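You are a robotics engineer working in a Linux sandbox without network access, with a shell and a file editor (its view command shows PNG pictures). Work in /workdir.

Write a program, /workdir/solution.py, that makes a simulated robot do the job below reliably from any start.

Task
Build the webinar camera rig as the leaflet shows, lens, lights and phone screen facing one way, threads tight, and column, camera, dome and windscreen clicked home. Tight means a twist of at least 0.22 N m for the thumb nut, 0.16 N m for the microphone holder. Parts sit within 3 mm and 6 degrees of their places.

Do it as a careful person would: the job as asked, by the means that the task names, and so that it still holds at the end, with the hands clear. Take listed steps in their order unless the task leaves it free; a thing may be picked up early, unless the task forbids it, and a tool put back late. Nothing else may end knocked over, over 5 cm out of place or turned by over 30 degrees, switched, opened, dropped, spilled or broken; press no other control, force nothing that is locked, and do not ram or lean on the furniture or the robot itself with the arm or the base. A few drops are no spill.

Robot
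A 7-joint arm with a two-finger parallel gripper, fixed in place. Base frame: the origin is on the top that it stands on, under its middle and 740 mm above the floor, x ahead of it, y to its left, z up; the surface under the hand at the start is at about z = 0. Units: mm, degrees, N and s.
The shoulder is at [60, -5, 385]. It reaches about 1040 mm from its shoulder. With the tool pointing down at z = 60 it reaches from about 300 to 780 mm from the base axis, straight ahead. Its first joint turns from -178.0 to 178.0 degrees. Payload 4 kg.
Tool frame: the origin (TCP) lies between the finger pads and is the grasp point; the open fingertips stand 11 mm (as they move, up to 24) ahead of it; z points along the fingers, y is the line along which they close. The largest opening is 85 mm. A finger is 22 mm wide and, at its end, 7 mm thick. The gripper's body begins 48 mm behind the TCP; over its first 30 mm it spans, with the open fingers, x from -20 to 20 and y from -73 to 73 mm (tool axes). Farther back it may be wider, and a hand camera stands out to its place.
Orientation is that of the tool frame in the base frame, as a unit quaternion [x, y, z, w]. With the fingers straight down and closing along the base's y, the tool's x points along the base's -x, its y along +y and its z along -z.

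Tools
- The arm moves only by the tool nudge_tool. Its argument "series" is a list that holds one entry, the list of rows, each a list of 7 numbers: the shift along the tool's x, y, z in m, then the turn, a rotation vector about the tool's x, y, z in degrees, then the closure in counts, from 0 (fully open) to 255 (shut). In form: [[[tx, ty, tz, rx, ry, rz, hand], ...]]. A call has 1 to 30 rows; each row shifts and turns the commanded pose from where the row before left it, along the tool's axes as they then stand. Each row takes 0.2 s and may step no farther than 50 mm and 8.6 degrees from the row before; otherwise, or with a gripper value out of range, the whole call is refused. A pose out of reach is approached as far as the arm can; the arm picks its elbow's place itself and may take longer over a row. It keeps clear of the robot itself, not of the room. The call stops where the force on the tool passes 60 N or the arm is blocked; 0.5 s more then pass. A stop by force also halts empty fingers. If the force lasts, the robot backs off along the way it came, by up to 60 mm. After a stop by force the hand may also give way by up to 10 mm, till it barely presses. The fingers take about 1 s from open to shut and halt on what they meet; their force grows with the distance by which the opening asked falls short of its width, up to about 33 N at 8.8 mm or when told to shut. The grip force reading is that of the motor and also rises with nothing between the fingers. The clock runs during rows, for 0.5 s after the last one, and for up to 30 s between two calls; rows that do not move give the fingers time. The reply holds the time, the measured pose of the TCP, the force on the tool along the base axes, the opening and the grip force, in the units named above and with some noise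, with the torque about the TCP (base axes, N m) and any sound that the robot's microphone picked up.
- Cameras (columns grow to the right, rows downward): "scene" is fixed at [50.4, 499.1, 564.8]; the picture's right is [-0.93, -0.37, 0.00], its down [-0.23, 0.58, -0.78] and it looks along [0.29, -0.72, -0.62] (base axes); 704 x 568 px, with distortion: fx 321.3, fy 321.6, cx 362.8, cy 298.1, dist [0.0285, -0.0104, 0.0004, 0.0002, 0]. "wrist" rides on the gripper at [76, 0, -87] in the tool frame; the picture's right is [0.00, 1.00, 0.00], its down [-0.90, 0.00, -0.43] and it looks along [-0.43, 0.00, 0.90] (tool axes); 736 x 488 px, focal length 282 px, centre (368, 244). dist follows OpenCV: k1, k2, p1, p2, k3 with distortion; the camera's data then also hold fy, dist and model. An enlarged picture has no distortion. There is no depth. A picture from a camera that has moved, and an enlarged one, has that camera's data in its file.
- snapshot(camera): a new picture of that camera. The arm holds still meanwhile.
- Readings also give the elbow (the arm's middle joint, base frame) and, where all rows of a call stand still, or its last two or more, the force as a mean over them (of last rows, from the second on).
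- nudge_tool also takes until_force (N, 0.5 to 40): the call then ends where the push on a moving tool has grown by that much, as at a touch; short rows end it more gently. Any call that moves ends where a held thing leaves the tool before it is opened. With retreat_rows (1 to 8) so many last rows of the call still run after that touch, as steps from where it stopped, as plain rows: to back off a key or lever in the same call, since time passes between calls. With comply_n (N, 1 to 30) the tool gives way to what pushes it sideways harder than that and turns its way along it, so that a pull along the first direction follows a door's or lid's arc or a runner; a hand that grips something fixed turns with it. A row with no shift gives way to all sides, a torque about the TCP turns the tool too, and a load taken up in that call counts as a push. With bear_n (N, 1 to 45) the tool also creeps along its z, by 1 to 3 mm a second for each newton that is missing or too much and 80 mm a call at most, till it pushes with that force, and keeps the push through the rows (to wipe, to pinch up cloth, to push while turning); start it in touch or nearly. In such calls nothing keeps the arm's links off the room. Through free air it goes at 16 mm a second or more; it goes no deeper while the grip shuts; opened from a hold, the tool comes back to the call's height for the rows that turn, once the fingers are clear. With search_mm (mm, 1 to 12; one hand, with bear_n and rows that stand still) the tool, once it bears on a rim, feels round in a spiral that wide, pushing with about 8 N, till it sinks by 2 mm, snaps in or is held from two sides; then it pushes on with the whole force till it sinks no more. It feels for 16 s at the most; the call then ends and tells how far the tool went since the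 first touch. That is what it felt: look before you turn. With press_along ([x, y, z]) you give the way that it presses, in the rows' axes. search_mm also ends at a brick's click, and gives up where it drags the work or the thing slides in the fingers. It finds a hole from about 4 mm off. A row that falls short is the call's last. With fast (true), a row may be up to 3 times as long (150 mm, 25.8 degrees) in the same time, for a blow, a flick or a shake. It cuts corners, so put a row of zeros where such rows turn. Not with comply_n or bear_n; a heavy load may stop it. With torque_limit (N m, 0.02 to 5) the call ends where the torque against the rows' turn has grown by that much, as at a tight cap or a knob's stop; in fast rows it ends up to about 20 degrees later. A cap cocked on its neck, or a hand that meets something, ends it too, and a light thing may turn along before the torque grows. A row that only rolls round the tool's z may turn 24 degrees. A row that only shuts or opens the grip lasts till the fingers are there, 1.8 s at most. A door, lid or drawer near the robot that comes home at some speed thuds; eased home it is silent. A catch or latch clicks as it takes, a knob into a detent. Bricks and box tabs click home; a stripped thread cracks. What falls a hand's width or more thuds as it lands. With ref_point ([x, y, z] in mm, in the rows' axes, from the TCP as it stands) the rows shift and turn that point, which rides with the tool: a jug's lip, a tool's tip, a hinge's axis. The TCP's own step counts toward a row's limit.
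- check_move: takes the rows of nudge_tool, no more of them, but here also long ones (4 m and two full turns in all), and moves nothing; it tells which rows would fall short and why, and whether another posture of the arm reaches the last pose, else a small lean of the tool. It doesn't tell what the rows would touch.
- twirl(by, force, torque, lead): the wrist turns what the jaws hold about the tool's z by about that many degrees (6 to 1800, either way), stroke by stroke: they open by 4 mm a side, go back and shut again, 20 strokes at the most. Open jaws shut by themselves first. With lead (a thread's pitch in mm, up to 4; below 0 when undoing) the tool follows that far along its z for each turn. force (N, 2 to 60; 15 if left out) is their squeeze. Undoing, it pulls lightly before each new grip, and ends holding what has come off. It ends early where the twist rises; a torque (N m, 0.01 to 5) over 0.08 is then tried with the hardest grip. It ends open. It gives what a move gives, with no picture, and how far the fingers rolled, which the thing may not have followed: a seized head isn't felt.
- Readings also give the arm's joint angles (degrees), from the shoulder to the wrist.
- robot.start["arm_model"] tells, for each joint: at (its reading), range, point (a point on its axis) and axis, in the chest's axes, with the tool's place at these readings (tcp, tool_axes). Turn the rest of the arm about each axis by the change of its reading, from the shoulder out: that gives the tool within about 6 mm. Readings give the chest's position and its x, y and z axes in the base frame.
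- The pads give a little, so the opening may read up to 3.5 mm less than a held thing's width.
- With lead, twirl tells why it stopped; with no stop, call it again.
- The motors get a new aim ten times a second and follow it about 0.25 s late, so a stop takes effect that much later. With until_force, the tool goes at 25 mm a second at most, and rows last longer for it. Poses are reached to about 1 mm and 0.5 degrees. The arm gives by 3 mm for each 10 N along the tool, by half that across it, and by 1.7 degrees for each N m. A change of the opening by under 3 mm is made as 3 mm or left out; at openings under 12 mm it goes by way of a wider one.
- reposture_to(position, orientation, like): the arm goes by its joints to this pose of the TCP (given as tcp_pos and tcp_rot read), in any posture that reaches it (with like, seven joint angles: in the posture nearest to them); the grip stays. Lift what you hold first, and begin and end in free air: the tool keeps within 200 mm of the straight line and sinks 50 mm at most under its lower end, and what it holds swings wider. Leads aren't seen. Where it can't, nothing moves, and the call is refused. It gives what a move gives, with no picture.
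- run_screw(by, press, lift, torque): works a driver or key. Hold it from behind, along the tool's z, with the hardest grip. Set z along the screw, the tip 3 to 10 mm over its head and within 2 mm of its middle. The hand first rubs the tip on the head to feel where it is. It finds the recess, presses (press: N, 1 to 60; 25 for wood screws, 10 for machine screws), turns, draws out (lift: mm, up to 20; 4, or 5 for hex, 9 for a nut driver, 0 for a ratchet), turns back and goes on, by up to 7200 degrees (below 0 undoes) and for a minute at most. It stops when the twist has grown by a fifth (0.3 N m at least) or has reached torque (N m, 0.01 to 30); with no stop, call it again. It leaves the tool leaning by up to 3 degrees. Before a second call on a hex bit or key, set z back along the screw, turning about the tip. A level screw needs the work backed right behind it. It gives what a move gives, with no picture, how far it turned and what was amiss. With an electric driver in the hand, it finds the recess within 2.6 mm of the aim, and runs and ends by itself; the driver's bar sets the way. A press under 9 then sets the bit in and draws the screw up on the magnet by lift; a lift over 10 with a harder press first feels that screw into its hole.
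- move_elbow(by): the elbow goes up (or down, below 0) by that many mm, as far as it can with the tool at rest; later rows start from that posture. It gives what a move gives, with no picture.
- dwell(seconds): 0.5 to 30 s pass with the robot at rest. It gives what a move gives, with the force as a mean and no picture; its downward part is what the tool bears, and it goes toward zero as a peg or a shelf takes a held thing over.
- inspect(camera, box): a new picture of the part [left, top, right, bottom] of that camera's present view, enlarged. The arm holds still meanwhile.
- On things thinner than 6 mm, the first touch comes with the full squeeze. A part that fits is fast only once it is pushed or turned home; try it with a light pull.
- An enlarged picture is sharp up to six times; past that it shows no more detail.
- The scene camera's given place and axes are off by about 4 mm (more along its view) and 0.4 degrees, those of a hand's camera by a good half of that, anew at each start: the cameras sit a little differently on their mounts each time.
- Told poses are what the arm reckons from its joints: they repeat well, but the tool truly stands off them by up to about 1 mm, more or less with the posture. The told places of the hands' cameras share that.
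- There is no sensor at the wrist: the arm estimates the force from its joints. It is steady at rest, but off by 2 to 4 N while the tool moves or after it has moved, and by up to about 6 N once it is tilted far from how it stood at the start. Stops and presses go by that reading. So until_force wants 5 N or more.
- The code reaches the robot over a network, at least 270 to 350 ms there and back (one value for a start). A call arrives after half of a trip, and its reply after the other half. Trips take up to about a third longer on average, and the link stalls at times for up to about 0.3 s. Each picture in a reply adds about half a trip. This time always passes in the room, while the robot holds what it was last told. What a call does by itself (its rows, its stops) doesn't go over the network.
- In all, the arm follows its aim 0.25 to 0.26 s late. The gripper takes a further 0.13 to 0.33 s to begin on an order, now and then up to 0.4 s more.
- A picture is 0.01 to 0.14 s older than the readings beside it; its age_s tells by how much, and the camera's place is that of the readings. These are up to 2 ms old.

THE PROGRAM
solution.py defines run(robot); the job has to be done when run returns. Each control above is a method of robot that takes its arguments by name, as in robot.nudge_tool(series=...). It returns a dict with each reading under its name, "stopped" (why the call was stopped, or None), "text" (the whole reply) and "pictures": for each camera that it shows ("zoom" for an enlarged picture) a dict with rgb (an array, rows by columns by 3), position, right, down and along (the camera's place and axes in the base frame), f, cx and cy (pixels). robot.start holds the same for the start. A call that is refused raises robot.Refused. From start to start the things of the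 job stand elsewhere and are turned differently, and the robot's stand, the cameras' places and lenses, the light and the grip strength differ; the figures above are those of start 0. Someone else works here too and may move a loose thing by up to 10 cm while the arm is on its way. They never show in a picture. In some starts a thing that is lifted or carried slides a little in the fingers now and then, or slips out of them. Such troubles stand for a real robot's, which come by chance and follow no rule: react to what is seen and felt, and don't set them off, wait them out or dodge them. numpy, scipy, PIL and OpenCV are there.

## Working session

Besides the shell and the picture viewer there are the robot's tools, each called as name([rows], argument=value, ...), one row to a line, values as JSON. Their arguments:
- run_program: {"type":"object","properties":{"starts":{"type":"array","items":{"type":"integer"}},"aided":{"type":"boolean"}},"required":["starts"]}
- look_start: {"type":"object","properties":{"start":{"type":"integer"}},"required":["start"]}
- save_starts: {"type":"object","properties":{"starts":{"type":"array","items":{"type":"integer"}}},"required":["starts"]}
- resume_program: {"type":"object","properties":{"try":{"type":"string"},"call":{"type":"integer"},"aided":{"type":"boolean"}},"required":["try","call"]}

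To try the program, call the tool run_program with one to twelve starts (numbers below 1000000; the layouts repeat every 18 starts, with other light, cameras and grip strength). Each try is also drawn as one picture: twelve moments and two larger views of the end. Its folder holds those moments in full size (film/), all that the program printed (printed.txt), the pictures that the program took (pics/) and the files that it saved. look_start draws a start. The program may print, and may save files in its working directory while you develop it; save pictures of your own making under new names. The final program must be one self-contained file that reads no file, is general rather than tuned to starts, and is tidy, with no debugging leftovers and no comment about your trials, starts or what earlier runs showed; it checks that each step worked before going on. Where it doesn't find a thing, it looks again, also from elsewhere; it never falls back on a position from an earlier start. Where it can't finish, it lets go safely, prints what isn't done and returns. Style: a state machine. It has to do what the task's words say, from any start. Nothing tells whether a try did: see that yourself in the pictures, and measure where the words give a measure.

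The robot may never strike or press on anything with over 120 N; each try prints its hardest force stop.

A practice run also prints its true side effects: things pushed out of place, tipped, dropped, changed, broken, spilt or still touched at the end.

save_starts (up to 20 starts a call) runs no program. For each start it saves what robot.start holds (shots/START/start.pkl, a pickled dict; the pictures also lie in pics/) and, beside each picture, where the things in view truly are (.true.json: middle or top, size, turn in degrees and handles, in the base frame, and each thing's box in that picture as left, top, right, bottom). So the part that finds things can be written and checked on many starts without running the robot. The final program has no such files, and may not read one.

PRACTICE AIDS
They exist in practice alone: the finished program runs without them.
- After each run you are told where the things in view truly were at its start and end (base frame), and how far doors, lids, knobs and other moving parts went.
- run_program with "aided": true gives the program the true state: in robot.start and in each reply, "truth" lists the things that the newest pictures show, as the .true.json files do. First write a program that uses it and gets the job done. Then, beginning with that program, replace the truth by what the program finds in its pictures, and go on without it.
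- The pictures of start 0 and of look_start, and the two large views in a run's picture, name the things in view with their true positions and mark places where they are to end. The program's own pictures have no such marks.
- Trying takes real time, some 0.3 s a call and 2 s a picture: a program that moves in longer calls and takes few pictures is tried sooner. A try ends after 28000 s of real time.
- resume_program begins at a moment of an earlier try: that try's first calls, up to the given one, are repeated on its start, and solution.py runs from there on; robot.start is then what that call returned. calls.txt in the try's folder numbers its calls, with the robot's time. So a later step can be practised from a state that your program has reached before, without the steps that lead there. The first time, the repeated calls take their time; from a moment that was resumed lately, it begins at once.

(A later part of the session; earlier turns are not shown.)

```bash
cd /workdir && cat src/l_*.py src/m_*.py
```

```text
# ------------------------------------------------------------------ grasps

class Pinch:
    """Two opposite faces of a part on which the pads can close: a box that they span, and the axis between them."""

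    def __init__(self, axis, x, y, z, cost=0.0):
        box = Box(x, y, z)
        self.axis, self.cost = np.eye(3)[axis], cost
        self.width, self.centre = (box.high - box.low)[axis], (box.high + box.low) / 2
        spans = [[0] if k == axis else spread(-s / 2, s / 2, np.clip(s / 16, 1, 2.5)) for k, s in enumerate(box.high - box.low)]
        self.patch, self.size = np.array(list(itertools.product(*spans))), box.high - box.low
        self.first = X if axis == 2 else -Z

    def askew(self):
        """The same faces met at a slant, which is good enough to bring a part nearer."""
        for about, degrees in itertools.product((self.first, np.cross(self.first, self.axis)), (-30, -15, 15, 30)):
            other, rot = copy.copy(self), turn(about, degrees)[:3, :3]
            other.axis, other.first, other.cost = rot @ self.axis, rot @ self.first, self.cost + abs(degrees) / 8
            other.width = np.abs(other.axis) @ np.minimum(self.size, self.width * 1.2)
            if other.width < FULL_OPENING - 8:
                yield other


# For each kind: its weight in grams, the turns about z that leave it the same, and its pinches.
HANDLING = {
    "holder": (30, 15, [Pinch(1, 2, 33.4, (0, 40)), Pinch(2, 22, 22, (0, 40), 2)]),
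    "column": (140, 90, [Pinch(1, 20, 20, (40, 120))]),
    "crossbar": (130, 360, [Pinch(0, 40, (-75, -15), (0, 10)), Pinch(1, (20, 75), 30, (0, 10)), Pinch(1, (-75, -20), 30, (0, 10))]),
    "washer": (5, 15, [Pinch(1, 2, 28, (0, 5)), Pinch(2, 19, 19, (0, 5), 2)]),
    "nut": (15, 15, [Pinch(1, 2, 33.4, (4, 18)), Pinch(2, 13, 13, (0, 18), 2)]),
    "camera": (80, 360, [Pinch(0, 58, 28, (12, 46)), Pinch(1, 18, (-32, 17), (20, 38), 2),
                         Pinch(2, (8, 26), 28, (9, 49), 2), Pinch(2, (-26, -8), 28, (9, 49), 2)]),
    "dome": (5, 15, [Pinch(1, 2, 17.8, (0, 18)), Pinch(2, 7, 7, (0, 23), 1.5)]),
    "light": (80, 360, [Pinch(0, 74, 24, (17, 73)), Pinch(1, 36, (-2, 12), (25, 73)), Pinch(2, (7, 37), 24, (17, 73), 1),
                        Pinch(2, (-37, -7), 24, (17, 73), 1), Pinch(0, 10, 10, (0, 17), 3)]),
    "diffuser": (20, 180, [Pinch(1, 40, 4.2, (0, 66)), Pinch(0, 61.8, 4.2, (0, 66), 6)]),
    "cradle": (50, 180, [Pinch(1, 60, 24, (0, 34)), Pinch(0, 78, 24, (0, 34), 1), Pinch(2, 60, 24, (0, 34), 1)]),
    "microphone": (70, 15, [Pinch(1, 2, 22, (0, 61)), Pinch(1, 2, 19, (61, 85), 0.5)]),
    "phone": (100, 360, [Pinch(1, 40, 9, (50, 134)), Pinch(0, 66, 9, (40, 134), 2)]),
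    "windscreen": (5, 15, [Pinch(1, 2, 36, (0, 28)), Pinch(2, 8, 8, (0, 41), 4)]),
}
SLACKS = ((7.0, 0.0), (3.0, 1.5))  # room between a pad and the part before closing, and what that costs
STAND_OFF, LIFT, HOVER, REST_RISE, RELEASE = 55.0, 30.0, 7.0, 12.0, 3.5
BACK = shift(z=-STAND_OFF)


class Reach:
    """All grasps of a pinch from one direction; they differ in where the pads lie on the faces."""

    def __init__(self, kind, pinch, along, closing):
        shape, self.width = SHAPES[kind], pinch.width
        self.frame = pose(np.column_stack([np.cross(closing, along), closing, along]), pinch.centre)
        patch, tip = (pinch.patch @ self.frame[:3, :3])[:, ::2], fingertip(pinch.width)
        heart, axis = apply(inverse(self.frame), [shape.skin.mean(0), (0, 0, pinch.centre[2])])[:, ::2]
        low, high = patch.min(0) + (-6, 2 - tip), patch.max(0) + (6, 22 - tip)
        step = np.clip(np.sqrt(np.prod(high - low) / 170), 1.5, 5)
        spots = np.array(list(itertools.product(*(step * np.arange(a // step, b // step + 1) for a, b in zip(low, high)))))
        on_pad = patch - spots[:, None]
        touch = (np.abs(on_pad[..., 0]) < 10) & (on_pad[..., 1] < tip - 1) & (on_pad[..., 1] > tip - 35)
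        count = np.maximum(touch.sum(1), 1)
        centre = np.einsum("np,npk->nk", touch, on_pad) / count[:, None]
        extent = np.sqrt(np.sum(touch * np.sum((on_pad - centre[:, None]) ** 2, -1), 1) / count) + 0.01
        across = self.frame[2, [2, 0]] * (1, -1)
        lever = HANDLING[kind][0] * np.linalg.norm(spots + centre - heart, axis=1) + 150 * np.abs((spots + centre - axis) @ across)
        cost = pinch.cost + (8 + lever / 200) / extent + np.square(centre[:, 0] / 7)
        cost += np.square(np.maximum(7 + centre[:, 1] - tip, 0) / 4) + np.square(np.maximum(tip - centre[:, 1] - 15, 0) / 5)
        cost += 9 * np.square(np.maximum(1 - np.max(touch * (tip - on_pad[..., 1]), 1) / 9, 0))
        self.spots = spots
        gaps = self.gaps(apply(inverse(self.frame), shape.cloud), hand_boxes(self.width + 1, self.width + 14, sweep=40), 3)
        keep = (gaps > 0.2) & (cost < 20)
        self.spots, self.cost = spots[keep], cost[keep]

    @property
    def offsets(self):
        return np.insert(self.spots, 1, 0, axis=1)

    def gaps(self, points, boxes, enough):
        """For each grasp, how far the hand stays from points that are given in this frame."""
        low, high = self.offsets.min(0), self.offsets.max(0)
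        gaps = np.full(len(self.spots), float(enough))
        for middle, half in zip(*boxes):
            near = points[np.all(np.abs(points - middle - (low + high) / 2) < half + (high - low) / 2 + enough, 1)] - middle
            near = near[::len(near) // 700 + 1]
            if len(near):
                flat = np.maximum(*(np.abs(near[:, 2 * k] - self.spots[:, k, None]) - half[2 * k] for k in (0, 1)))
                gaps = np.minimum(gaps, np.maximum(flat, np.abs(near[:, 1]) - half[1]).min(1))
        return gaps


@functools.cache
def reaches(kind, askew):
    pinches = [other for pinch in HANDLING[kind][2] for other in (pinch.askew() if askew else [pinch])]
    found = [Reach(kind, pinch, turn(pinch.axis, degrees)[:3, :3] @ pinch.first, sign * pinch.axis)
             for pinch, degrees, sign in itertools.product(pinches, range(0, 360, 15), (1, -1))]
    return [reach for reach in found if len(reach.spots)]


def spins(kind):
    return turn(Z, np.arange(0, 360, HANDLING[kind][1]))


def nearest_spin(kind, T, like):
    """The pose, turned in a way that leaves the part the same, that is most like another."""
    poses = T @ spins(kind)
    return poses[turn_between(poses, like).argmin()]


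def misfit(shape, seat, T):
    """How far a pose is beside a seat and over it, and how far it is turned."""
    offset = (inverse(seat) @ T)[:3, 3]
    return np.linalg.norm(offset[:2]), offset[2], angle(seat[:3, 2], T[:3, 2]) if shape.round else turn_between(seat, T)


def squeezed(held, grasp):
    """The pose in the hand after the pads have turned and pushed the part square to them."""
    centre = apply(held, grasp[:3, 3])
    held = turned_about(held, centre, swing(held[:3, :3] @ grasp[:3, 1], Y))
    return moved(held, -centre[1] * Y)


def fit_held(shape, T, evidence, askew):
    """The pose of a held part, which may have slid or swung between the pads."""
    view, axes = evidence.view, evidence.view.tool[:3, :3]
    pads, closing = apply(view.tool, 10 * Z), axes[:, 1]
    down = unit(closing * closing[2] - Z + 0.05 * axes[:, 2])
    pivot, prior = apply(inverse(T), pads), leeway([0.6, 0.4, 0.6], [1.5, 2, 1.5], axes)
    starts = [T] + [moved(T, mm * down) for mm in (3, 6, 10, -3)]
    starts += [turned_about(T, pads, np.radians(degrees) * closing) for degrees in (6, -6, 14, -14)]
    fit, merit = best_fit(shape, starts, [view], prior, pivot=pivot)
    if merit > SEEN and np.linalg.norm(apply(fit, pivot) - pads) > 1.3:
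        sliding = leeway([0.5, 0.4, 6], [1.5, 6, 1.5], np.column_stack([np.cross(closing, down), closing, down]))
        fit = refine(shape, fit, [view], (1.5, 1, 0.7), sliding, T, pivot=pivot)
    if merit < SEEN + 0.1 or askew:
        freedom = np.diag([1.0] * 6 if askew else [1, 0.1, 1, 0.1, 1, 0.1]) @ np.kron(np.eye(2), axes.T)
        starts = np.array([turned_about(T, pads, np.radians(degrees) * closing) for degrees in range(-75, 76, 15)])
        starts = evolve(shape, starts, lambda tried, blur: scores(shape, tried, [evidence], blur), COARSE_TO_FINE, freedom)[0]
        fit = best_fit(shape, [fit, *starts], [view], prior, pivot=pivot, lead=0.12)[0]
    if shape.round:
        fit = pose(turned_about(T, T[:3, 3], swing(T[:3, 2], fit[:3, 2]))[:3, :3], fit[:3, 3])
    return fit


class Site:
    """What it costs to have the hand on a part at some pose, and a rise above it, for each of its grasps."""

    def __init__(self, kind, T, rise, room, arm, slacks=SLACKS, askew=False):
        self.kind, self.T, self.rise, self.room, self.kin = kind, T, rise, room, arm.kin
        self.reaches, self.slacks, self.known = reaches(kind, askew), slacks, {}
        self.points = room.near(T[None, :3, 3], 480)
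        self.poses = T @ spins(kind)
        frames = np.array([r.frame @ pose(None, r.offsets[r.cost.argmin()]) for r in self.reaches])
        tools = self.poses @ frames[:, None]
        tilt = angle(tools[..., :3, 2], -Z)
        self.rough = np.full(tilt.shape, np.inf)
        fits = tilt < 96
        fits[fits] = self.room.hand_gaps(moved(tools[fits], 18 * Z), hand_boxes(0, 0)) > 0
        if fits.any():
            self.rough[fits] = self.kin.postures(moved(tools[fits], -6 * tools[fits][:, :3, 2]))[1].min(1)
        self.leaning = np.square(tilt / 55)
        self.rough += self.leaning
        self.least = self.rough.min(1)

    def costs(self, index):
        """For each grasp of a reach: the cost, and the spin and slack that have it."""
        if index not in self.known:
            count = len(self.reaches[index].spots)
            best, choice = np.full(count, np.inf), np.zeros((count, 2))
            for spin in np.argsort(self.rough[index]):
                if self.rough[index, spin] >= best.min() + 0.3:
                    break
                cost, slack = self.spin_costs(index, spin)
                choice[cost < best] = np.column_stack([np.full(count, spin), slack])[cost < best]
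                best = np.minimum(best, cost)
            self.known[index] = best, choice
        return self.known[index]

    def bounds(self):
        """For each reach, the least that a grasp here can cost; exact for the better ones."""
        bounds, best = self.least + [reach.cost.min() for reach in self.reaches], np.inf
        for index in np.argsort(bounds):
            if bounds[index] >= best + 6:
                break
            bounds[index] = np.min(self.reaches[index].cost + self.costs(index)[0])
            best = min(best, bounds[index])
        return bounds

    def spin_costs(self, index, spin):
        reach = self.reaches[index]
        frame = self.poses[spin] @ reach.frame
        tools = frame @ pose(None, reach.offsets)
        points, up = apply(inverse(frame), self.points), frame[2, :3]
        ahead = np.abs(points - self.rise / 2 * up - reach.offsets.mean(0) - (22, 0, -180)) - self.rise / 2 * np.abs(up)
        points = points[np.all(ahead < (92, 90, 215) + np.ptp(reach.offsets, axis=0) / 1.5, 1)]
        options = []
        for slack, extra in self.slacks:
            boxes = hand_boxes(reach.width, min(reach.width + 2 * slack, FULL_OPENING), sweep=STAND_OFF, padding=4)
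            ground = self.room.hand_gaps(tools, boxes)
            gaps = reach.gaps(points, boxes, 8) if ground.max() > 1 else ground
            for share in (0.5, 1) if gaps.max() > 1 and up[2] > -0.99 else ():
                gaps = np.minimum(gaps, reach.gaps(points - share * self.rise * up, boxes, 8))
            cost = extra + 4 * np.square(1 - gaps / 8) + 2 * np.square(np.maximum(1 - ground / 4, 0))
            options.append(np.where(np.minimum(gaps, ground) > 1, cost, np.inf))
            if gaps.min() > 5 or ground.max() <= 1:
                break
        cost, slack = np.min(options, 0), np.array(self.slacks)[np.argmin(options, 0), 0]
        fits = np.flatnonzero(np.isfinite(cost))
        if len(fits):
            tools = tools[fits]
            postures, strains = self.kin.postures(np.concatenate([tools, moved(tools, (self.rise + 6) * Z), tools @ BACK]))
            strains = strains.reshape(3, len(fits), -1).max(0)
            cost[fits] += strains.min(1) + self.leaning[index, spin]
            if self.room.arm_gap(self.kin.forward(postures[strains.min(1).argmin(), strains.min(0).argmin()])[1]) < 10:
                cost += 5
        return cost, slack


class Move:
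    """One way to take a part at one site and bring it to another."""

    def __init__(self, cost, index, spot, start, end):
        reach = start.reaches[index]
        self.cost, self.index, self.width, self.final, self.askew = cost, index, reach.width, False, False
        self.grasp = reach.frame @ pose(None, reach.offsets[spot])
        (first, self.slack), (last, self.end_slack) = start.costs(index)[1][spot], end.costs(index)[1][spot]
        self.start_spin, self.end_spin = spins(start.kind)[[int(first), int(last)]]
        self.start, self.end = start.poses[int(first)], end.poses[int(last)]


def best_move(start, end, limit=36.0, shunned=None):
    """The cheapest move between two sites, or None; `shunned` adds costs to some reaches."""
    own = [r.cost + (shunned or {}).get(k, 0) for k, r in enumerate(start.reaches)]
    bounds, best = start.least + end.least + [cost.min() for cost in own], None
    for index in np.argsort(bounds):
        if bounds[index] >= limit:
            break
        cost = own[index] + start.costs(index)[0]
        if cost.min() + end.least[index] < limit:
            cost = cost + end.costs(index)[0]
            if cost.min() < limit:
                limit, best = cost.min(), Move(cost.min(), index, cost.argmin(), start, end)
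    return best


# For each kind, its directions that may point up when it is put down to be taken afresh.
RESTS = {"holder": [Z, X], "column": tilts(86.3), "crossbar": [Z], "washer": [Z], "nut": [Z, X], "camera": [Z, -Y, X, -X],
         "dome": [Z, X], "light": [Y, -Y, X, -X], "diffuser": [Y], "cradle": [Z, Y], "microphone": [Z, X],
         "phone": [Y, -Y], "windscreen": [Z, X]}


def rest_poses(shape, turns, relief, board):
    """For each of the turns, poses on level places that have room round them and lie within easy reach."""
    rough = (relief.high - relief.low > 1.5) | (relief.high > 26)
    flat, loose, low = (cv2.distanceTransform(np.uint8(mask), cv2.DIST_L2, 5) * relief.CELL
                        for mask in (~rough, relief.high < 26, relief.high < 60))
    spots = apply(board, list(itertools.product(range(-456, 441, 8), range(-136, 185, 8), [0])))
    spots[:, 2] = relief.under(spots[None], relief.low)[0]
    handy = np.square((np.linalg.norm(spots[:, :2], axis=1) - 540) / 130) + 1.5 * (np.abs(spots[:, 2] - BOARD_TOP) > 2)
    handy += 4 * np.square(np.maximum(1 - relief.under(spots[None], low)[0] / 170, 0))
    for T in moved(turns, -apply(turns, shape.middle[None])[:, 0] * (1, 1, 0) - apply(turns, shape.edge).min(1) * Z):
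        points = spots[:, None] + apply(T, shape.edge[::len(shape.edge) // 40 + 1])
        level, room = relief.under(points, flat), relief.under(points, loose)
        cost = handy + np.square(np.maximum(1 - level.min(1) / 25, 0)) + 8 * np.mean(np.square(np.maximum(1 - room / 50, 0)), 1)
        cost += 100 * ((level.min(1) < 5) | (np.abs(relief.under(points, relief.low) - spots[:, 2:]).max(1) > 1.5))
        for _ in range(2):
            if cost.min() < 100:
                yield moved(T, spots[cost.argmin()])
                cost += 100 * (np.linalg.norm(spots - spots[cost.argmin()], axis=1) < 110)


def best_relay(start, end, rests, limit, shunned):
    """The first move of the cheapest way with a rest; failing that, a move to the rest that is most upright."""
    def hindrance(rest):
        return 25 + angle(rest.T[:3, 2], Z) / 15

    best = None
    bounds = [(np.min(start.bounds + rest.least), min(np.min(end.bounds + rest.least), hindrance(rest))) for rest in rests]
    for k in np.argsort(np.sum(bounds, 1))[:25] if rests else ():
        first = sum(bounds[k]) < limit and best_move(start, rests[k], limit - bounds[k][1], shunned)
        if first:
            second = best_move(rests[k], end, hindrance(rests[k]))
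            first.total = first.cost + (second.cost if second else hindrance(rests[k]))
            if first.total < limit:
                limit, best = first.total, first
    return best


KEEP_FREE = Shape(Box(280, 180, (0, 90), "any"), gap=6, skin_gap=6)


class Planner:
    """Chooses the next move for a part that is to end on a seat, by way of a rest if need be.

    `coming` lists what will be built in before this part, as shapes and poses.
    """

    def __init__(self, arm, bench, part, step, seat, coming):
        self.arm, self.bench, self.part, self.step, self.goal, self.coming = arm, bench, part, step, seat, coming

    def room(self, later=False, *ignored):
        return Room(self.bench.board, self.bench.standing(self.part, *ignored) + later * self.coming)

    def start(self, room, askew=False):
        return Site(self.part.kind, self.part.pose, LIFT, room, self.arm, askew=askew)

    def seat(self, room):
        step = self.step
        lowest = 0 if step.click else max(step.rest, 1)
        return Site(step.kind, moved(self.goal, lowest * Z), step.depth + HOVER - lowest, room, self.arm, ((RELEASE, 0),))

    def rest_poses(self, turns):
        bench = self.bench
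        things = bench.standing(self.part) + [(KEEP_FREE, bench.base.pose)] * bool(self.coming) + self.coming
        return list(rest_poses(self.part.shape, turns, Relief(bench.board, things), bench.board))

    def rests(self, turns, room, askew=False):
        return [Site(self.part.kind, T, REST_RISE, room, self.arm, askew=askew) for T in self.rest_poses(turns)]

    def lying(self):
        return standings(RESTS[self.part.kind], 30, self.part.shape.round)

    def onward(self):
        room = self.room()
        start, end = self.start(room), self.seat(room)
        direct = best_move(start, end, shunned=self.part.shunned)
        if direct:
            direct.final = True
        if (direct and direct.cost < end.bounds.min() + 7) or np.isinf(start.bounds.min() + end.bounds.min()):
            return direct
        rests = self.rests(self.lying(), room)
        return best_relay(start, end, rests, direct.cost - 3 if direct else 70, self.part.shunned) or direct

    def clear_away(self):
        """A move to a rest where the part is in nobody's way until its turn."""
        start, later = self.start(self.room()), self.room(later=True)
        if np.isfinite(start.bounds.min()):
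            return best_relay(start, self.seat(later), self.rests(self.lying(), later), 70, self.part.shunned)

    def haul(self):
        """A move that brings a part, lying as it does, to where there is more room."""
        room, best = self.room(), None
        start = self.start(room, askew=True)
        for rest in self.rests(turn(Z, np.arange(-60, 61, 30)) @ pose(self.part.pose[:3, :3]), self.room(later=True), askew=True):
            best = best_move(start, rest, best.cost if best else 45) or best
        if best:
            best.askew = True
        return best

    def will_be_in_the_way(self):
        """Whether the part lies on the base, or where the rig will make it hard to take."""
        base = self.bench.base
        points = apply(inverse(base.pose) @ self.part.pose, self.part.shape.cloud)
        gap = np.max(np.abs(points[:, :2]) - base.shape.high[:2], 1).min()
        if not 0 < gap < 70:
            return gap <= 0
        now, later = (self.start(self.room(later)).bounds.min() for later in (False, True))
        return later > now + 4

    def hindrance(self, others):
        """The one of the other parts that leaves the most room round this one or its seat, once it is gone."""
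        def trouble(*ignored):
            room = self.room(False, *ignored)
            return sum(min(site.bounds.min(), 50) for site in (self.start(room), self.seat(room)))

        near = [t for t in others if min(np.linalg.norm(t.middle - p) for p in (self.part.middle, self.goal[:3, 3])) < 170]
        troubles = [trouble(t) for t in near]
        if near and min(troubles) < trouble() - 3:
            return near[np.argmin(troubles)]

    def placings(self, held, poses, slack, extra=0.0):
        """Those of the poses at which the hand has room with the part as it is held, the handiest first."""
        arm, room, tools = self.arm, self.room(), poses @ inverse(held)
        boxes = hand_boxes(round(arm.opening), min(round(arm.opening + 2 * slack), FULL_OPENING), sweep=STAND_OFF)
        drops = np.maximum(1 - room.hand_gaps(tools, boxes), 0)
        postures, costs = arm.kin.postures(moved(tools, drops[:, None] * Z))
        costs = np.min(costs + np.abs(postures - arm.q).max(2) / 150, 1) + np.square(angle(tools[:, :3, 2], -Z) / 55)
        costs += drops / 2 + extra
        for k in np.argsort(costs)[:min(np.isfinite(costs).sum(), 60)]:
            if room.hand_gap(moved(tools[k], drops[k] * Z), boxes, 3) > 0.5:
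                yield moved(poses[k], drops[k] * Z)

    def set_downs(self, held, slack):
        """Poses at which to be rid of the held part: where it lies firmly, or else with the fingers straight down."""
        firm = (np.reshape(self.rest_poses(self.lying()), (-1, 1, 4, 4)) @ spins(self.part.kind)).reshape(-1, 4, 4)
        anyhow = np.reshape(self.rest_poses(turn(Z, np.arange(0, 360, 45)) @ turn(Y, 180) @ pose(held[:3, :3])), (-1, 4, 4))
        return self.placings(held, np.concatenate([firm, anyhow]), slack, np.repeat([0, 6], [len(firm), len(anyhow)]))
# ------------------------------------------------------ the leaflet's steps

class Step:
    """A part goes on another at a place in that one's frame, the last `depth` mm of its way down in contact.

    When it is in, but not yet clicked, screwed or let go, it stands `rest` mm over its place.
    """

    def __init__(self, name, kind, on, place, depth, rest=0, click=False, twist=None):
        self.name, self.kind, self.on, self.place = name, kind, on, shift(*place)
        self.depth, self.rest, self.click, self.twist = depth, rest, click, twist


STEPS = [
    Step("microphone holder", "holder", "base", (-85, -40, 16), 11, 4, twist=0.16),
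    Step("column", "column", "base", (0, 45, 8), 28, 2, click=True),
    Step("crossbar", "crossbar", "column", (0, 0, 124), 31),
    Step("washer", "washer", "column", (0, 0, 134), 21, 7),
    Step("thumb nut", "nut", "column", (0, 0, 139), 16, 6.5, twist=0.22),
    Step("camera", "camera", "crossbar", (0, -58, 1), 9, 2, click=True),
    Step("dome", "dome", "camera", (0, 0, 49), 7, 1.5, click=True),
    Step("left light", "light", "crossbar", (-115, 0, 1), 17),
    Step("right light", "light", "crossbar", (115, 0, 1), 17),
    Step("left diffuser", "diffuser", "left light", (0, -5, 23), 50),
    Step("right diffuser", "diffuser", "right light", (0, -5, 23), 50),
    Step("cradle", "cradle", "base", (80, -40, 8), 8),
    Step("microphone", "microphone", "microphone holder", (0, 0, 16), 24),
    Step("phone", "phone", "cradle", (0, 0, 6), 28),
    Step("windscreen", "windscreen", "microphone", (0, 0, 62), 26, 2, click=True),
]
THREAD_PITCH = 1.25
CLICK_PUSH, PLAIN_PUSH = 32, 9
```

```bash
cd /workdir && cat src/n_*.py; cat dev/trace.py
```

```text
# ------------------------------------------------------------ state machine

class Builder:
    """Each state is a method that does one thing, checks it and returns the next state."""

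    PATIENCE = {"setbacks": 12, "moves": 12, "clearings": 2, "aims": 6, "searches": 3, "screwings": 4, "presses": 3}

    def __init__(self, robot):
        self.arm = Arm(robot)
        self.bench = Bench(self.arm)
        self.rig = {"base": self.bench.base}
        self.step = self.part = self.move = self.held = None
        self.clearing = self.stuck = False
        self.tries = collections.Counter()

    def run(self, state):
        while state:
            try:
                state = state()
            except Trouble as trouble:
                print(f"{self.step.name if self.step else 'survey'}: {trouble}")
                self.stuck = isinstance(trouble, NoWay)
                state = self.recover if state != self.finish else None

    def may_try(self, what):
        self.tries[self.step, what] += 1
        return self.tries[self.step, what] <= self.PATIENCE[what]

    # ---- what is where

    def goals(self):
        """Where every part is to end, going by the parts that are built in already."""
        goals = {name: thing.pose for name, thing in self.rig.items()}
        for step in STEPS:
            goals.setdefault(step.name, goals[step.on] @ step.place)
        return goals

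    def seat(self):
        return self.goals()[self.step.name]

    def loose(self):
        return [t for t in self.bench.parts if t not in self.rig.values()]

    def planner(self, part, step):
        goals = self.goals()
        coming = [(SHAPES[s.kind], goals[s.name]) for s in STEPS[:STEPS.index(step)] if s.name not in self.rig]
        return Planner(self.arm, self.bench, part, step, goals[step.name], coming)

    def turn_of(self, part):
        """The last step that is still to come for a part of this kind."""
        return [step for step in STEPS if step.kind == part.kind and step.name not in self.rig][-1]

    def bystanders(self):
        """The loose parts that may be put out of the way."""
        return [t for t in self.loose() if t is not self.part and t.pose is not None and not t.racked
                and self.tries[self.turn_of(t), "clearings"] < self.PATIENCE["clearings"]]

    def clear(self, part):
        self.part, self.step, self.clearing = part, self.turn_of(part), True
        self.may_try("clearings")
        return self.find

    def destination(self):
        """Where the held part is to go, turned as planned."""
        return self.seat() @ self.move.end_spin if self.move.final else self.move.end

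    def in_hand(self):
        return self.arm.tool @ self.held

    def height(self):
        """How far the held part is over its destination."""
        return (self.in_hand() - self.destination())[2, 3]

    def carrying(self, held):
        self.held, self.arm.load = held, None if held is None else (self.part.shape, held)

    def check_grip(self):
        self.part.last_seen = apply(self.in_hand(), self.part.shape.middle)
        if self.arm.opening < 0.5 * self.move.width - 1:
            self.carrying(None)
            self.arm.entered = False
            raise Trouble("the part has slipped out")

    def see_held(self, view=None):
        """Finds out how the part sits in the fingers."""
        arm, shape = self.arm, self.part.shape
        self.check_grip()
        view = view or arm.photograph(apply(self.in_hand(), shape.box(10)))
        evidence = self.bench.evidence([view], self.part.last_seen)[0]
        self.carrying(inverse(view.tool) @ fit_held(shape, self.in_hand(), evidence, self.move.askew))

    # ---- states: choosing and fetching

    def survey(self):
        self.bench.survey()
        return self.choose

    def choose(self):
        self.step, self.clearing = next((step for step in STEPS if step.name not in self.rig), None), False
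        if self.step is None:
            return self.finish
        self.part = min((t for t in self.loose() if t.kind == self.step.kind),
                        key=lambda t: np.inf if t.pose is None else np.linalg.norm(t.middle - self.seat()[:3, 3]))
        for other in self.bystanders():
            if self.planner(other, self.turn_of(other)).will_be_in_the_way():
                return self.clear(other)
        return self.find

    def find(self):
        part, bench = self.part, self.bench
        if part.pose is None:
            bench.look_for(part)
        if part.pose is not None and not part.views and not part.racked:
            bench.examine(part)
        if part.pose is None:
            raise Trouble("the part isn't to be seen")
        part.searches = 0
        return self.plan

    def plan(self):
        if not self.may_try("moves"):
            return self.finish
        self.bench.follow_leaflet()
        planner = self.planner(self.part, self.step)
        self.move = planner.clear_away() if self.clearing else planner.onward()
        if self.move is None and not self.clearing and (other := planner.hindrance(self.bystanders())):
            return self.clear(other)
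        self.move = self.move or planner.haul()
        if self.move is None and self.clearing:
            return self.choose
        if self.move is None:
            self.part.doubt()
            raise Trouble("there is no way to take the part")
        return self.reach

    def reach(self):
        arm, part, move = self.arm, self.part, self.move
        grasp = move.start_spin @ move.grasp
        tool = part.pose @ grasp
        arm.grip(move.width + 2 * move.slack)
        if not arm.travel(tool @ BACK, self.bench.room(), [tool, moved(tool, LIFT * Z)]):
            part.shun(move)
            raise NoWay("no clear way to the part")
        if not self.bench.confirm(part, arm.photograph(part.frame(8))):
            part.doubt()
            raise Trouble("the part has moved")
        tool = part.pose @ grasp
        arm.enter(tool)
        if np.linalg.norm(arm.tool[:3, 3] - tool[:3, 3]) > 2.5:
            part.shun(move)
            part.doubt()
            raise Trouble("the hand met something on its way in")
        return self.take

    def take(self):
        arm, part, move = self.arm, self.part, self.move
        arm.grip(0)
        part.doubt()
        if not (0.5 if move.askew else 0.7) * move.width - 2 < arm.opening < move.width + 4:
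            part.shun(move)
            raise Trouble(f"the fingers closed to {arm.opening:.1f} mm")
        move.start = part.pose @ move.start_spin
        held = inverse(arm.tool) @ move.start
        self.carrying(held if move.askew else squeezed(held, move.grasp))
        part.pose, part.clicked, part.tight = None, False, False
        over_seat = np.linalg.norm((move.start - self.seat())[:2, 3]) < 10
        lifted = moved(arm.tool, max(LIFT, over_seat * (self.step.depth + HOVER)) * Z)
        arm.straight(lifted, mm=5, until_force=14)
        if lifted[2, 3] - arm.tool[2, 3] > 5:
            part.pose = self.in_hand()
            self.carrying(None)
            part.shun(move)
            raise Trouble("the part is stuck")
        self.see_held()
        return self.carry

    def bring(self, goal, rise):
        """Takes the held part to some height over a pose, if there is a way."""
        tool = goal @ inverse(self.held)
        return self.arm.travel(moved(tool, (rise + 6) * Z), self.bench.room(), [tool, tool @ BACK])

    def carry(self):
        """Goes to the planned place, with the part turned as planned or in any other way that is as good."""
        move, planner = self.move, self.planner(self.part, self.step)
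        clear = self.step.rest + 3 if move.final else 1
        poses = moved(self.destination(), clear * Z) @ spins(self.part.kind)
        for T in itertools.islice(planner.placings(self.held, poses, move.end_slack, 1.5 * (np.arange(len(poses)) > 0)), 4):
            T = moved(T, -clear * Z)
            if self.bring(T, self.step.depth + HOVER if move.final else REST_RISE):
                move.end, move.end_spin = T, pose(self.seat()[:3, :3].T @ T[:3, :3])
                return self.align if move.final else self.put_down
        raise Trouble("no clear way with the part")

    def set_down(self):
        """Goes to some free place with a part that can't get where it was meant to."""
        move = self.move
        self.part.shun(move)
        self.see_held()
        move.final, move.end_slack = False, 5
        for move.end in itertools.islice(self.planner(self.part, self.step).set_downs(self.held, move.end_slack), 8):
            if self.bring(move.end, REST_RISE):
                return self.put_down
        raise NoWay("no place to put the part down")

    def swerves(self, tool):
        """Whether a pose is too far from the tool's to go there without planning the way."""
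        return np.linalg.norm((tool - self.arm.tool)[:2, 3]) > 12 or turn_between(tool, self.arm.tool) > 10

    def put_down(self):
        arm = self.arm
        self.see_held()
        tool = self.move.end @ inverse(self.held)
        if self.swerves(tool):
            return self.carry if self.may_try("aims") else self.finish
        arm.settle(moved(tool, REST_RISE * Z), 0.5, 1)
        arm.straight(moved(tool, -3 * Z), mm=2, until_force=5)
        self.check_grip()
        arm.ease_off()
        return self.let_go

    # ---- states: building in

    def align(self):
        arm, step = self.arm, self.step
        for _ in range(3):
            site = apply(self.seat(), CORNERS * (28, 28, 8) + Z * min(step.depth, 20))
            view = arm.photograph(np.vstack([site, apply(self.in_hand(), self.part.shape.box(4))]), tiles=2)
            self.see_held(view)
            self.bench.track(self.rig.values(), view, site.mean(0), (self.part.shape, self.in_hand()))
            target = moved(self.destination(), (step.depth + 3) * Z)
            if self.swerves(target @ inverse(self.held)):
                return self.carry if self.may_try("aims") else self.set_down
            near = np.linalg.norm((target - self.in_hand())[:2, 3]) < 1 and turn_between(target, self.in_hand()) < 1.5
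            arm.settle(target @ inverse(self.held))
            if near:
                break
        return self.insert

    def insert(self):
        arm, step = self.arm, self.step
        arm.sounds.clear()
        arm.straight(moved(self.destination() @ inverse(self.held), -3 * Z), mm=2.5, until_force=7)
        for options in ({}, {"search_mm": 3.5}):
            if self.height() > step.rest + 2.5:
                arm.bear(PLAIN_PUSH, **options)
        self.check_grip()
        if self.height() < min(step.rest + 4.5, step.depth - 1.5):
            if step.click and "snap" not in arm.sounds:
                arm.bear(CLICK_PUSH, rows=15)
            self.part.clicked = "snap" in arm.sounds
            arm.ease_off()
            return self.let_go
        arm.straight(moved(arm.tool, (step.depth + HOVER - self.height()) * Z), mm=5, until_force=15)
        if not self.may_try("searches"):
            raise Trouble("the part doesn't go in")
        return self.align

    def let_go(self):
        arm, part = self.arm, self.part
        part.pose, part.offered = self.in_hand(), self.move.final
        self.carrying(None)
        arm.grip(self.move.width + 2 * self.move.end_slack)
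        arm.leave()
        return self.check if self.move.final else self.choose if self.clearing else self.find

    def check(self):
        """Looks how the part sits, and at what is still to be done to it."""
        part, step = self.part, self.step
        seat = nearest_spin(part.kind, self.seat(), part.pose)
        if not self.bench.look_at_seat(part, seat, step.depth):
            part.doubt()
            raise Trouble("the part isn't on its seat")
        aside, height, lean = misfit(part.shape, seat, part.pose)
        entered = aside < 2.5 and lean < 5 and height < max(step.rest + 5, step.depth - 4)
        if entered and step.twist and (not part.tight or height > 2.2) and self.may_try("screwings"):
            return self.screw
        if entered and not step.twist and (height > 2.5 or step.click > part.clicked) and self.may_try("presses"):
            return self.press
        if not entered or height > 2.5:
            part.offered = False
            raise Trouble(f"the part sits {aside:.1f} mm aside, {height:.1f} mm high and {lean:.1f} degrees askew")
        self.bench.settle(part, seat)
        part.pose = part.pose @ inverse(seat) @ self.seat()
        self.rig[step.name] = part
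        return self.choose

    def from_above(self, point, opening):
        """Brings the fingers, pointing down, over a point."""
        arm, room = self.arm, self.bench.room()
        arm.grip(opening)
        for tool in downward_tools(arm, room, point):
            if arm.travel(tool @ BACK, room, [tool]):
                return tool
        raise NoWay("no clear way from above")

    def screw(self):
        arm, part, pinch = self.arm, self.part, HANDLING[self.part.kind][2][0]
        reach_down = min(pinch.size[2] - 1.5, 24)
        point = apply(part.pose, part.shape.middle * Z) * (1, 1, 0) + Z * (
            part.pose[2, 3] + part.shape.high[2] - reach_down + fingertip(pinch.width))
        tool = self.from_above(point, pinch.width + 10)
        arm.enter(tool)
        arm.settle(tool)
        for _ in range(4):
            stop = arm.twirl(1.4 * self.step.twist)
            if stop:
                break
        part.tight = "twist" in stop
        arm.grip(pinch.width + 10)
        arm.leave()
        return self.check

    def press(self):
        arm, part = self.arm, self.part
        tool = self.from_above(apply(part.pose, part.shape.high * Z) + fingertip(0) * Z, 0)
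        arm.sounds.clear()
        arm.enter(moved(tool, -3 * Z))
        arm.bear((CLICK_PUSH if self.step.click else PLAIN_PUSH) + 4 * self.tries[self.step, "presses"], rows=20)
        part.clicked = "snap" in arm.sounds or self.tries[self.step, "presses"] > 1
        arm.leave()
        return self.check

    # ---- states: when something goes wrong, and the end

    def recover(self):
        arm = self.arm
        if not self.may_try("setbacks"):
            return self.finish
        if self.held is not None:
            arm.glide([arm.tool] * 3)
            self.check_grip()
        elif arm.entered:
            arm.grip(max(arm.opening, self.move.width) + 2 * self.move.slack)
            arm.leave()
        if self.step is None:
            return self.survey
        if self.stuck:
            arm.withdraw(self.bench.room())
        return self.set_down if self.held is not None else self.check if self.part.offered else self.find

    def finish(self):
        arm, missing = self.arm, [step.name for step in STEPS if step.name not in self.rig]
        print("Not done: " + ", ".join(missing) if missing else "The rig is built.")
        if self.held is not None:
            arm.straight(moved(arm.tool, -arm.tool[2, 3] * Z), mm=5, until_force=5)
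            self.carrying(None)
            arm.grip(self.move.width + 2 * self.move.slack)
        if arm.entered:
            arm.leave()
        if self.bench.base.pose is not None:
            arm.withdraw(self.bench.room())


def run(robot):
    builder = Builder(robot)
    builder.run(builder.survey)


# ---- practice-only tracing
import pickle,time,os,json,resource
np.set_printoptions(precision=1,suppress=True,linewidth=200)
_log=open('o.txt','w');_n=[0,0]
def P(*x): _log.write(' '.join(f'{v:.2f}' if isinstance(v,(float,np.floating)) else str(v) for v in x)+'\n');_log.flush()
_print=print
def print(*x): P('!!',*x);_print(*x)
def _d(A,B):
    "B relative to A in world axes"
    return f"{(B-A)[:3,3]}{Rotation.from_matrix(B[:3,:3]@A[:3,:3].T).as_rotvec(degrees=True)}"
def _ov(name,view,items):
    k=2 if view.size.max()<500 else 1
    im=(255*(view.rgb/255.)**.7).astype(np.uint8).copy()
    for sh,T in items:
        idx=edges_in_view(sh,T,view,[i for i in items if i[1] is not T],most=3000)
        for u in view.project(apply(T,sh.edge[idx]))[0]: cv2.circle(im,(int(u[0]*16),int(u[1]*16)),16,(0,255,0),-1,cv2.LINE_AA,4)
    _n[1]+=1;cv2.imwrite(f'v{_n[1]:03d}_{name}.jpg',im[:,:,::-1],[1,88])
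    c=view.told;pickle.dump((dict(rgb=cv2.imencode('.jpg',view.rgb,[1,97])[1],position=c[:3,3],right=c[:3,0],down=c[:3,1],along=c[:3,2],f=view.f,cx=view.centre[0]+.5,cy=view.centre[1]+.5),view.tool,view.opening,view.mount.error,[([k for k in SHAPES if SHAPES[k] is s][0],T) for s,T in items]),open(f'v{_n[1]:03d}.pkl','wb'))
    return _n[1]
def _h(rep):
    s=_S[0]
    return f"h={s.height()+rep['tcp_pos'][2]-s.arm.tool[2,3]:.1f}" if s.held is not None else f"z={rep['tcp_pos'][2]}"
_S=[None]
class Spy:
    def __init__(s,r): s.r=r;s.start=r.start;s.Refused=r.Refused
    def __getattr__(s,name):
        def f(**k):
            if time.time()-_t0>_LIMIT: raise TimeoutError
            rep=getattr(s.r,name)(**k);_n[0]+=1
            if name not in('inspect','snapshot'):
                o={a:b for a,b in k.items() if a not in('series','position','orientation','like','press_along')}
                extra=[l for l in rep['text'].split('\n') if l.strip() and l.split(':')[0].strip(' 0123456789') not in _KEYS]
                if extra or rep['stopped'] or 'bear_n' in o or name=='twirl':
                    st=(rep['stopped'] or '').replace('the force on the tool changed by as much as was asked; the commanded pose now lies on the row\'s line, as far along as the tool got','TOUCH').replace('; the commanded pose is now the measured one','').replace('it sank and bears again, or is held from two sides','SANK').replace('stopped in ','')
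                    P(f"   #{_n[0]} {name[:6]}{list(o.values()) if name!='twirl' else ''} t={rep['time_s']:.0f} {_h(rep)} F={rep['ft_force']}",st,' | '.join(extra).replace('the tool went since the first touch','went')[:250])
            return rep
        return f
_KEYS={"joints allow a turn about the tool's z of",'stopped','stopped in row','time_s','tcp_pos','tcp_rot','ft_force','torque','opening','gripper_force','joint angles','elbow','chest position','chest axes','mean force'}
def _wrap(cls,name,after):
    old=getattr(cls,name)
    def f(s,*a,**k):
        pre=dict(s.__dict__);pre['poses']={id(x):x.pose for x in a if isinstance(x,Thing)};pre['support']=s.seat() if cls is Builder and s.step else None
        r=None
        try: r=old(s,*a,**k);return r
        finally:
            try: after(s,pre,r,*a)
            except Exception as e: P('trace error',name,repr(e))
    f.__name__=name;setattr(cls,name,f)
def _brd(b,t): return f"{apply(inverse(b.board),t.middle).round()} tilt {angle(t.pose[:3,2],Z):.0f}" if t.pose is not None else 'LOST'
_wrap(Bench,'identify',lambda b,p,r,seen:P('found',[(t.kind[:4],round(float(getattr(t,'merit',0)),2)) for t in b.parts]))
def _pk(v):
    c=v.told;return (dict(rgb=cv2.imencode('.jpg',v.rgb,[1,97])[1],position=c[:3,3],right=c[:3,0],down=c[:3,1],along=c[:3,2],f=v.f,cx=v.centre[0]+.5,cy=v.centre[1]+.5),v.tool)
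_wrap(Bench,'take_stock',lambda b,p,r,seen,wide:pickle.dump(({z:[_pk(v) for v in vs] for z,vs in seen.items()},[_pk(v) for v in wide],p['board']),open('survey.pkl','wb')))
def _ex(b,p,r,t):
    P('  examine',t.kind,t.merit,_brd(b,t),_d(p['poses'][id(t)],t.pose) if t.pose is not None else '',[_ov('exam_'+t.kind,v,[(t.shape,t.pose)]) for v in t.views])
_wrap(Bench,'examine',_ex)
_wrap(Bench,'confirm',lambda b,p,r,t,v:P('  confirm',r,t.merit,_d(p['poses'][id(t)],t.pose),_ov('conf_'+t.kind,v,[(t.shape,t.pose)])))
_wrap(Bench,'follow_leaflet',lambda b,p,r:_lf.append(b.leaflet.pose) or len(_lf)>1 and _lf[-2] is not _lf[-1] and P('  LEAFLET moved',_d(*_lf[-2:])));_lf=[]
_wrap(Bench,'look_for',lambda b,p,r,t:P('  look_for',t.kind,getattr(t,'merit',0),_brd(b,t)))
def _pl(s,p,r):
    m=s.move
    if m: P('  plan','final' if m.final else 'haul' if m.askew else 'rest',m.cost,f"tilt {angle((m.start@m.grasp)[:3,2],-Z):.0f}>{angle((m.end@m.grasp)[:3,2],-Z):.0f} w {m.width:.1f} slack {m.slack} at {m.grasp[:3,3]}",'' if m.final else apply(inverse(s.bench.board),m.end[:3,3]),'cpu',round(time.process_time()))
_wrap(Builder,'plan',_pl)
_fit=fit_held;_last=[None,0]
def fit_held(shape,T,e,*a):
    r=_fit(shape,T,e,*a);_last[:]=e.view,agreement(shape,r,[e.view]);return r
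def _sh(s,p,r,view=None):
    if s.held is not None:
        items=[(s.part.shape,_last[0].tool@s.held)]+([(t.shape,t.pose) for t in s.rig.values()] if view else [])
        c=s.part.shape.middle;A,B=p['held']@shift(*c),s.held@shift(*c)
        P('  held',_last[1],'op',s.arm.opening,_d(A,B) if np.linalg.norm((A-B)[:3,3])>.7 or turn_between(A,B)>1.2 else '',_ov('held_'+s.part.kind,_last[0],items))
_wrap(Builder,'see_held',_sh)
_wrap(Builder,'align',lambda s,p,r:r and P('  aligned: seat moved',(s.seat()-p['support'])[:3,3],'off',_d(s.destination(),s.in_hand())))
_wrap(Builder,'insert',lambda s,p,r:r and P('  inserted',_d(s.destination(),s.in_hand()),s.arm.sounds or ''))
def _las(b,p,r,t,seat,depth):
    P('  seat',r,t.merit,_d(seat,t.pose),[_ov('seat_'+t.kind,v,[(t.shape,t.pose)]) for v in (t.views if r else _pics[-3:])])
_wrap(Bench,'look_at_seat',_las)
_photo=Arm.photograph;_pics=[]
def _ph(s,*a,**k):
    _pics[:]=_pics[-3:]+[_photo(s,*a,**k)];return _pics[-1]
Arm.photograph=_ph
def _save(s,p,r):
    P('==',('clear ' if s.clearing else '')+(s.step.name if s.step else 'end'),'call',_n[0],'base',_d(s.bench.board@BASE_ON_BOARD,s.bench.base.pose),'t',s.arm.reply['time_s'],'cpu',round(time.process_time()),'real',round(time.time()-_t0),'MB',resource.getrusage(0).ru_maxrss//1024)
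    b=s.bench;things=[b.base,b.leaflet]+b.parts
    pickle.dump((b.board,b.cast,s.arm.mount.error,[(t.pose,t.clicked,t.racked) for t in things],{k:things.index(t) for k,t in s.rig.items()},s.arm.closure),open(f'state{_n[0]}.pkl','wb'))
_wrap(Builder,'choose',_save)
_t0=time.time();_LIMIT=4200
def run(robot):
    s=Builder(Spy(robot));state=s.survey;_S[0]=s
    if robot.start['time_s']>1:
        b=s.bench;things=[b.base,b.leaflet]+b.parts;path=open('/workdir/dev/resume.txt').read().strip()
        b.board,b.cast,e,L,rig,s.arm.closure=pickle.load(open(path,'rb'));s.arm.mount.set(e);_n[0]=int(path.split('state')[-1][:-4])
        for t,l in zip(things,L): t.pose,t.clicked,t.racked=l
        s.rig={k:things[i] for k,i in rig.items()};state=s.choose
        st0=pickle.load(open('/workdir/shots/0/start.pkl','rb'));robot.start.setdefault('pictures',{}).setdefault('wrist',st0['pictures']['wrist'])
    try: s.run(state)
    except Exception:
        import traceback;P(traceback.format_exc());_print('CRASH')
```

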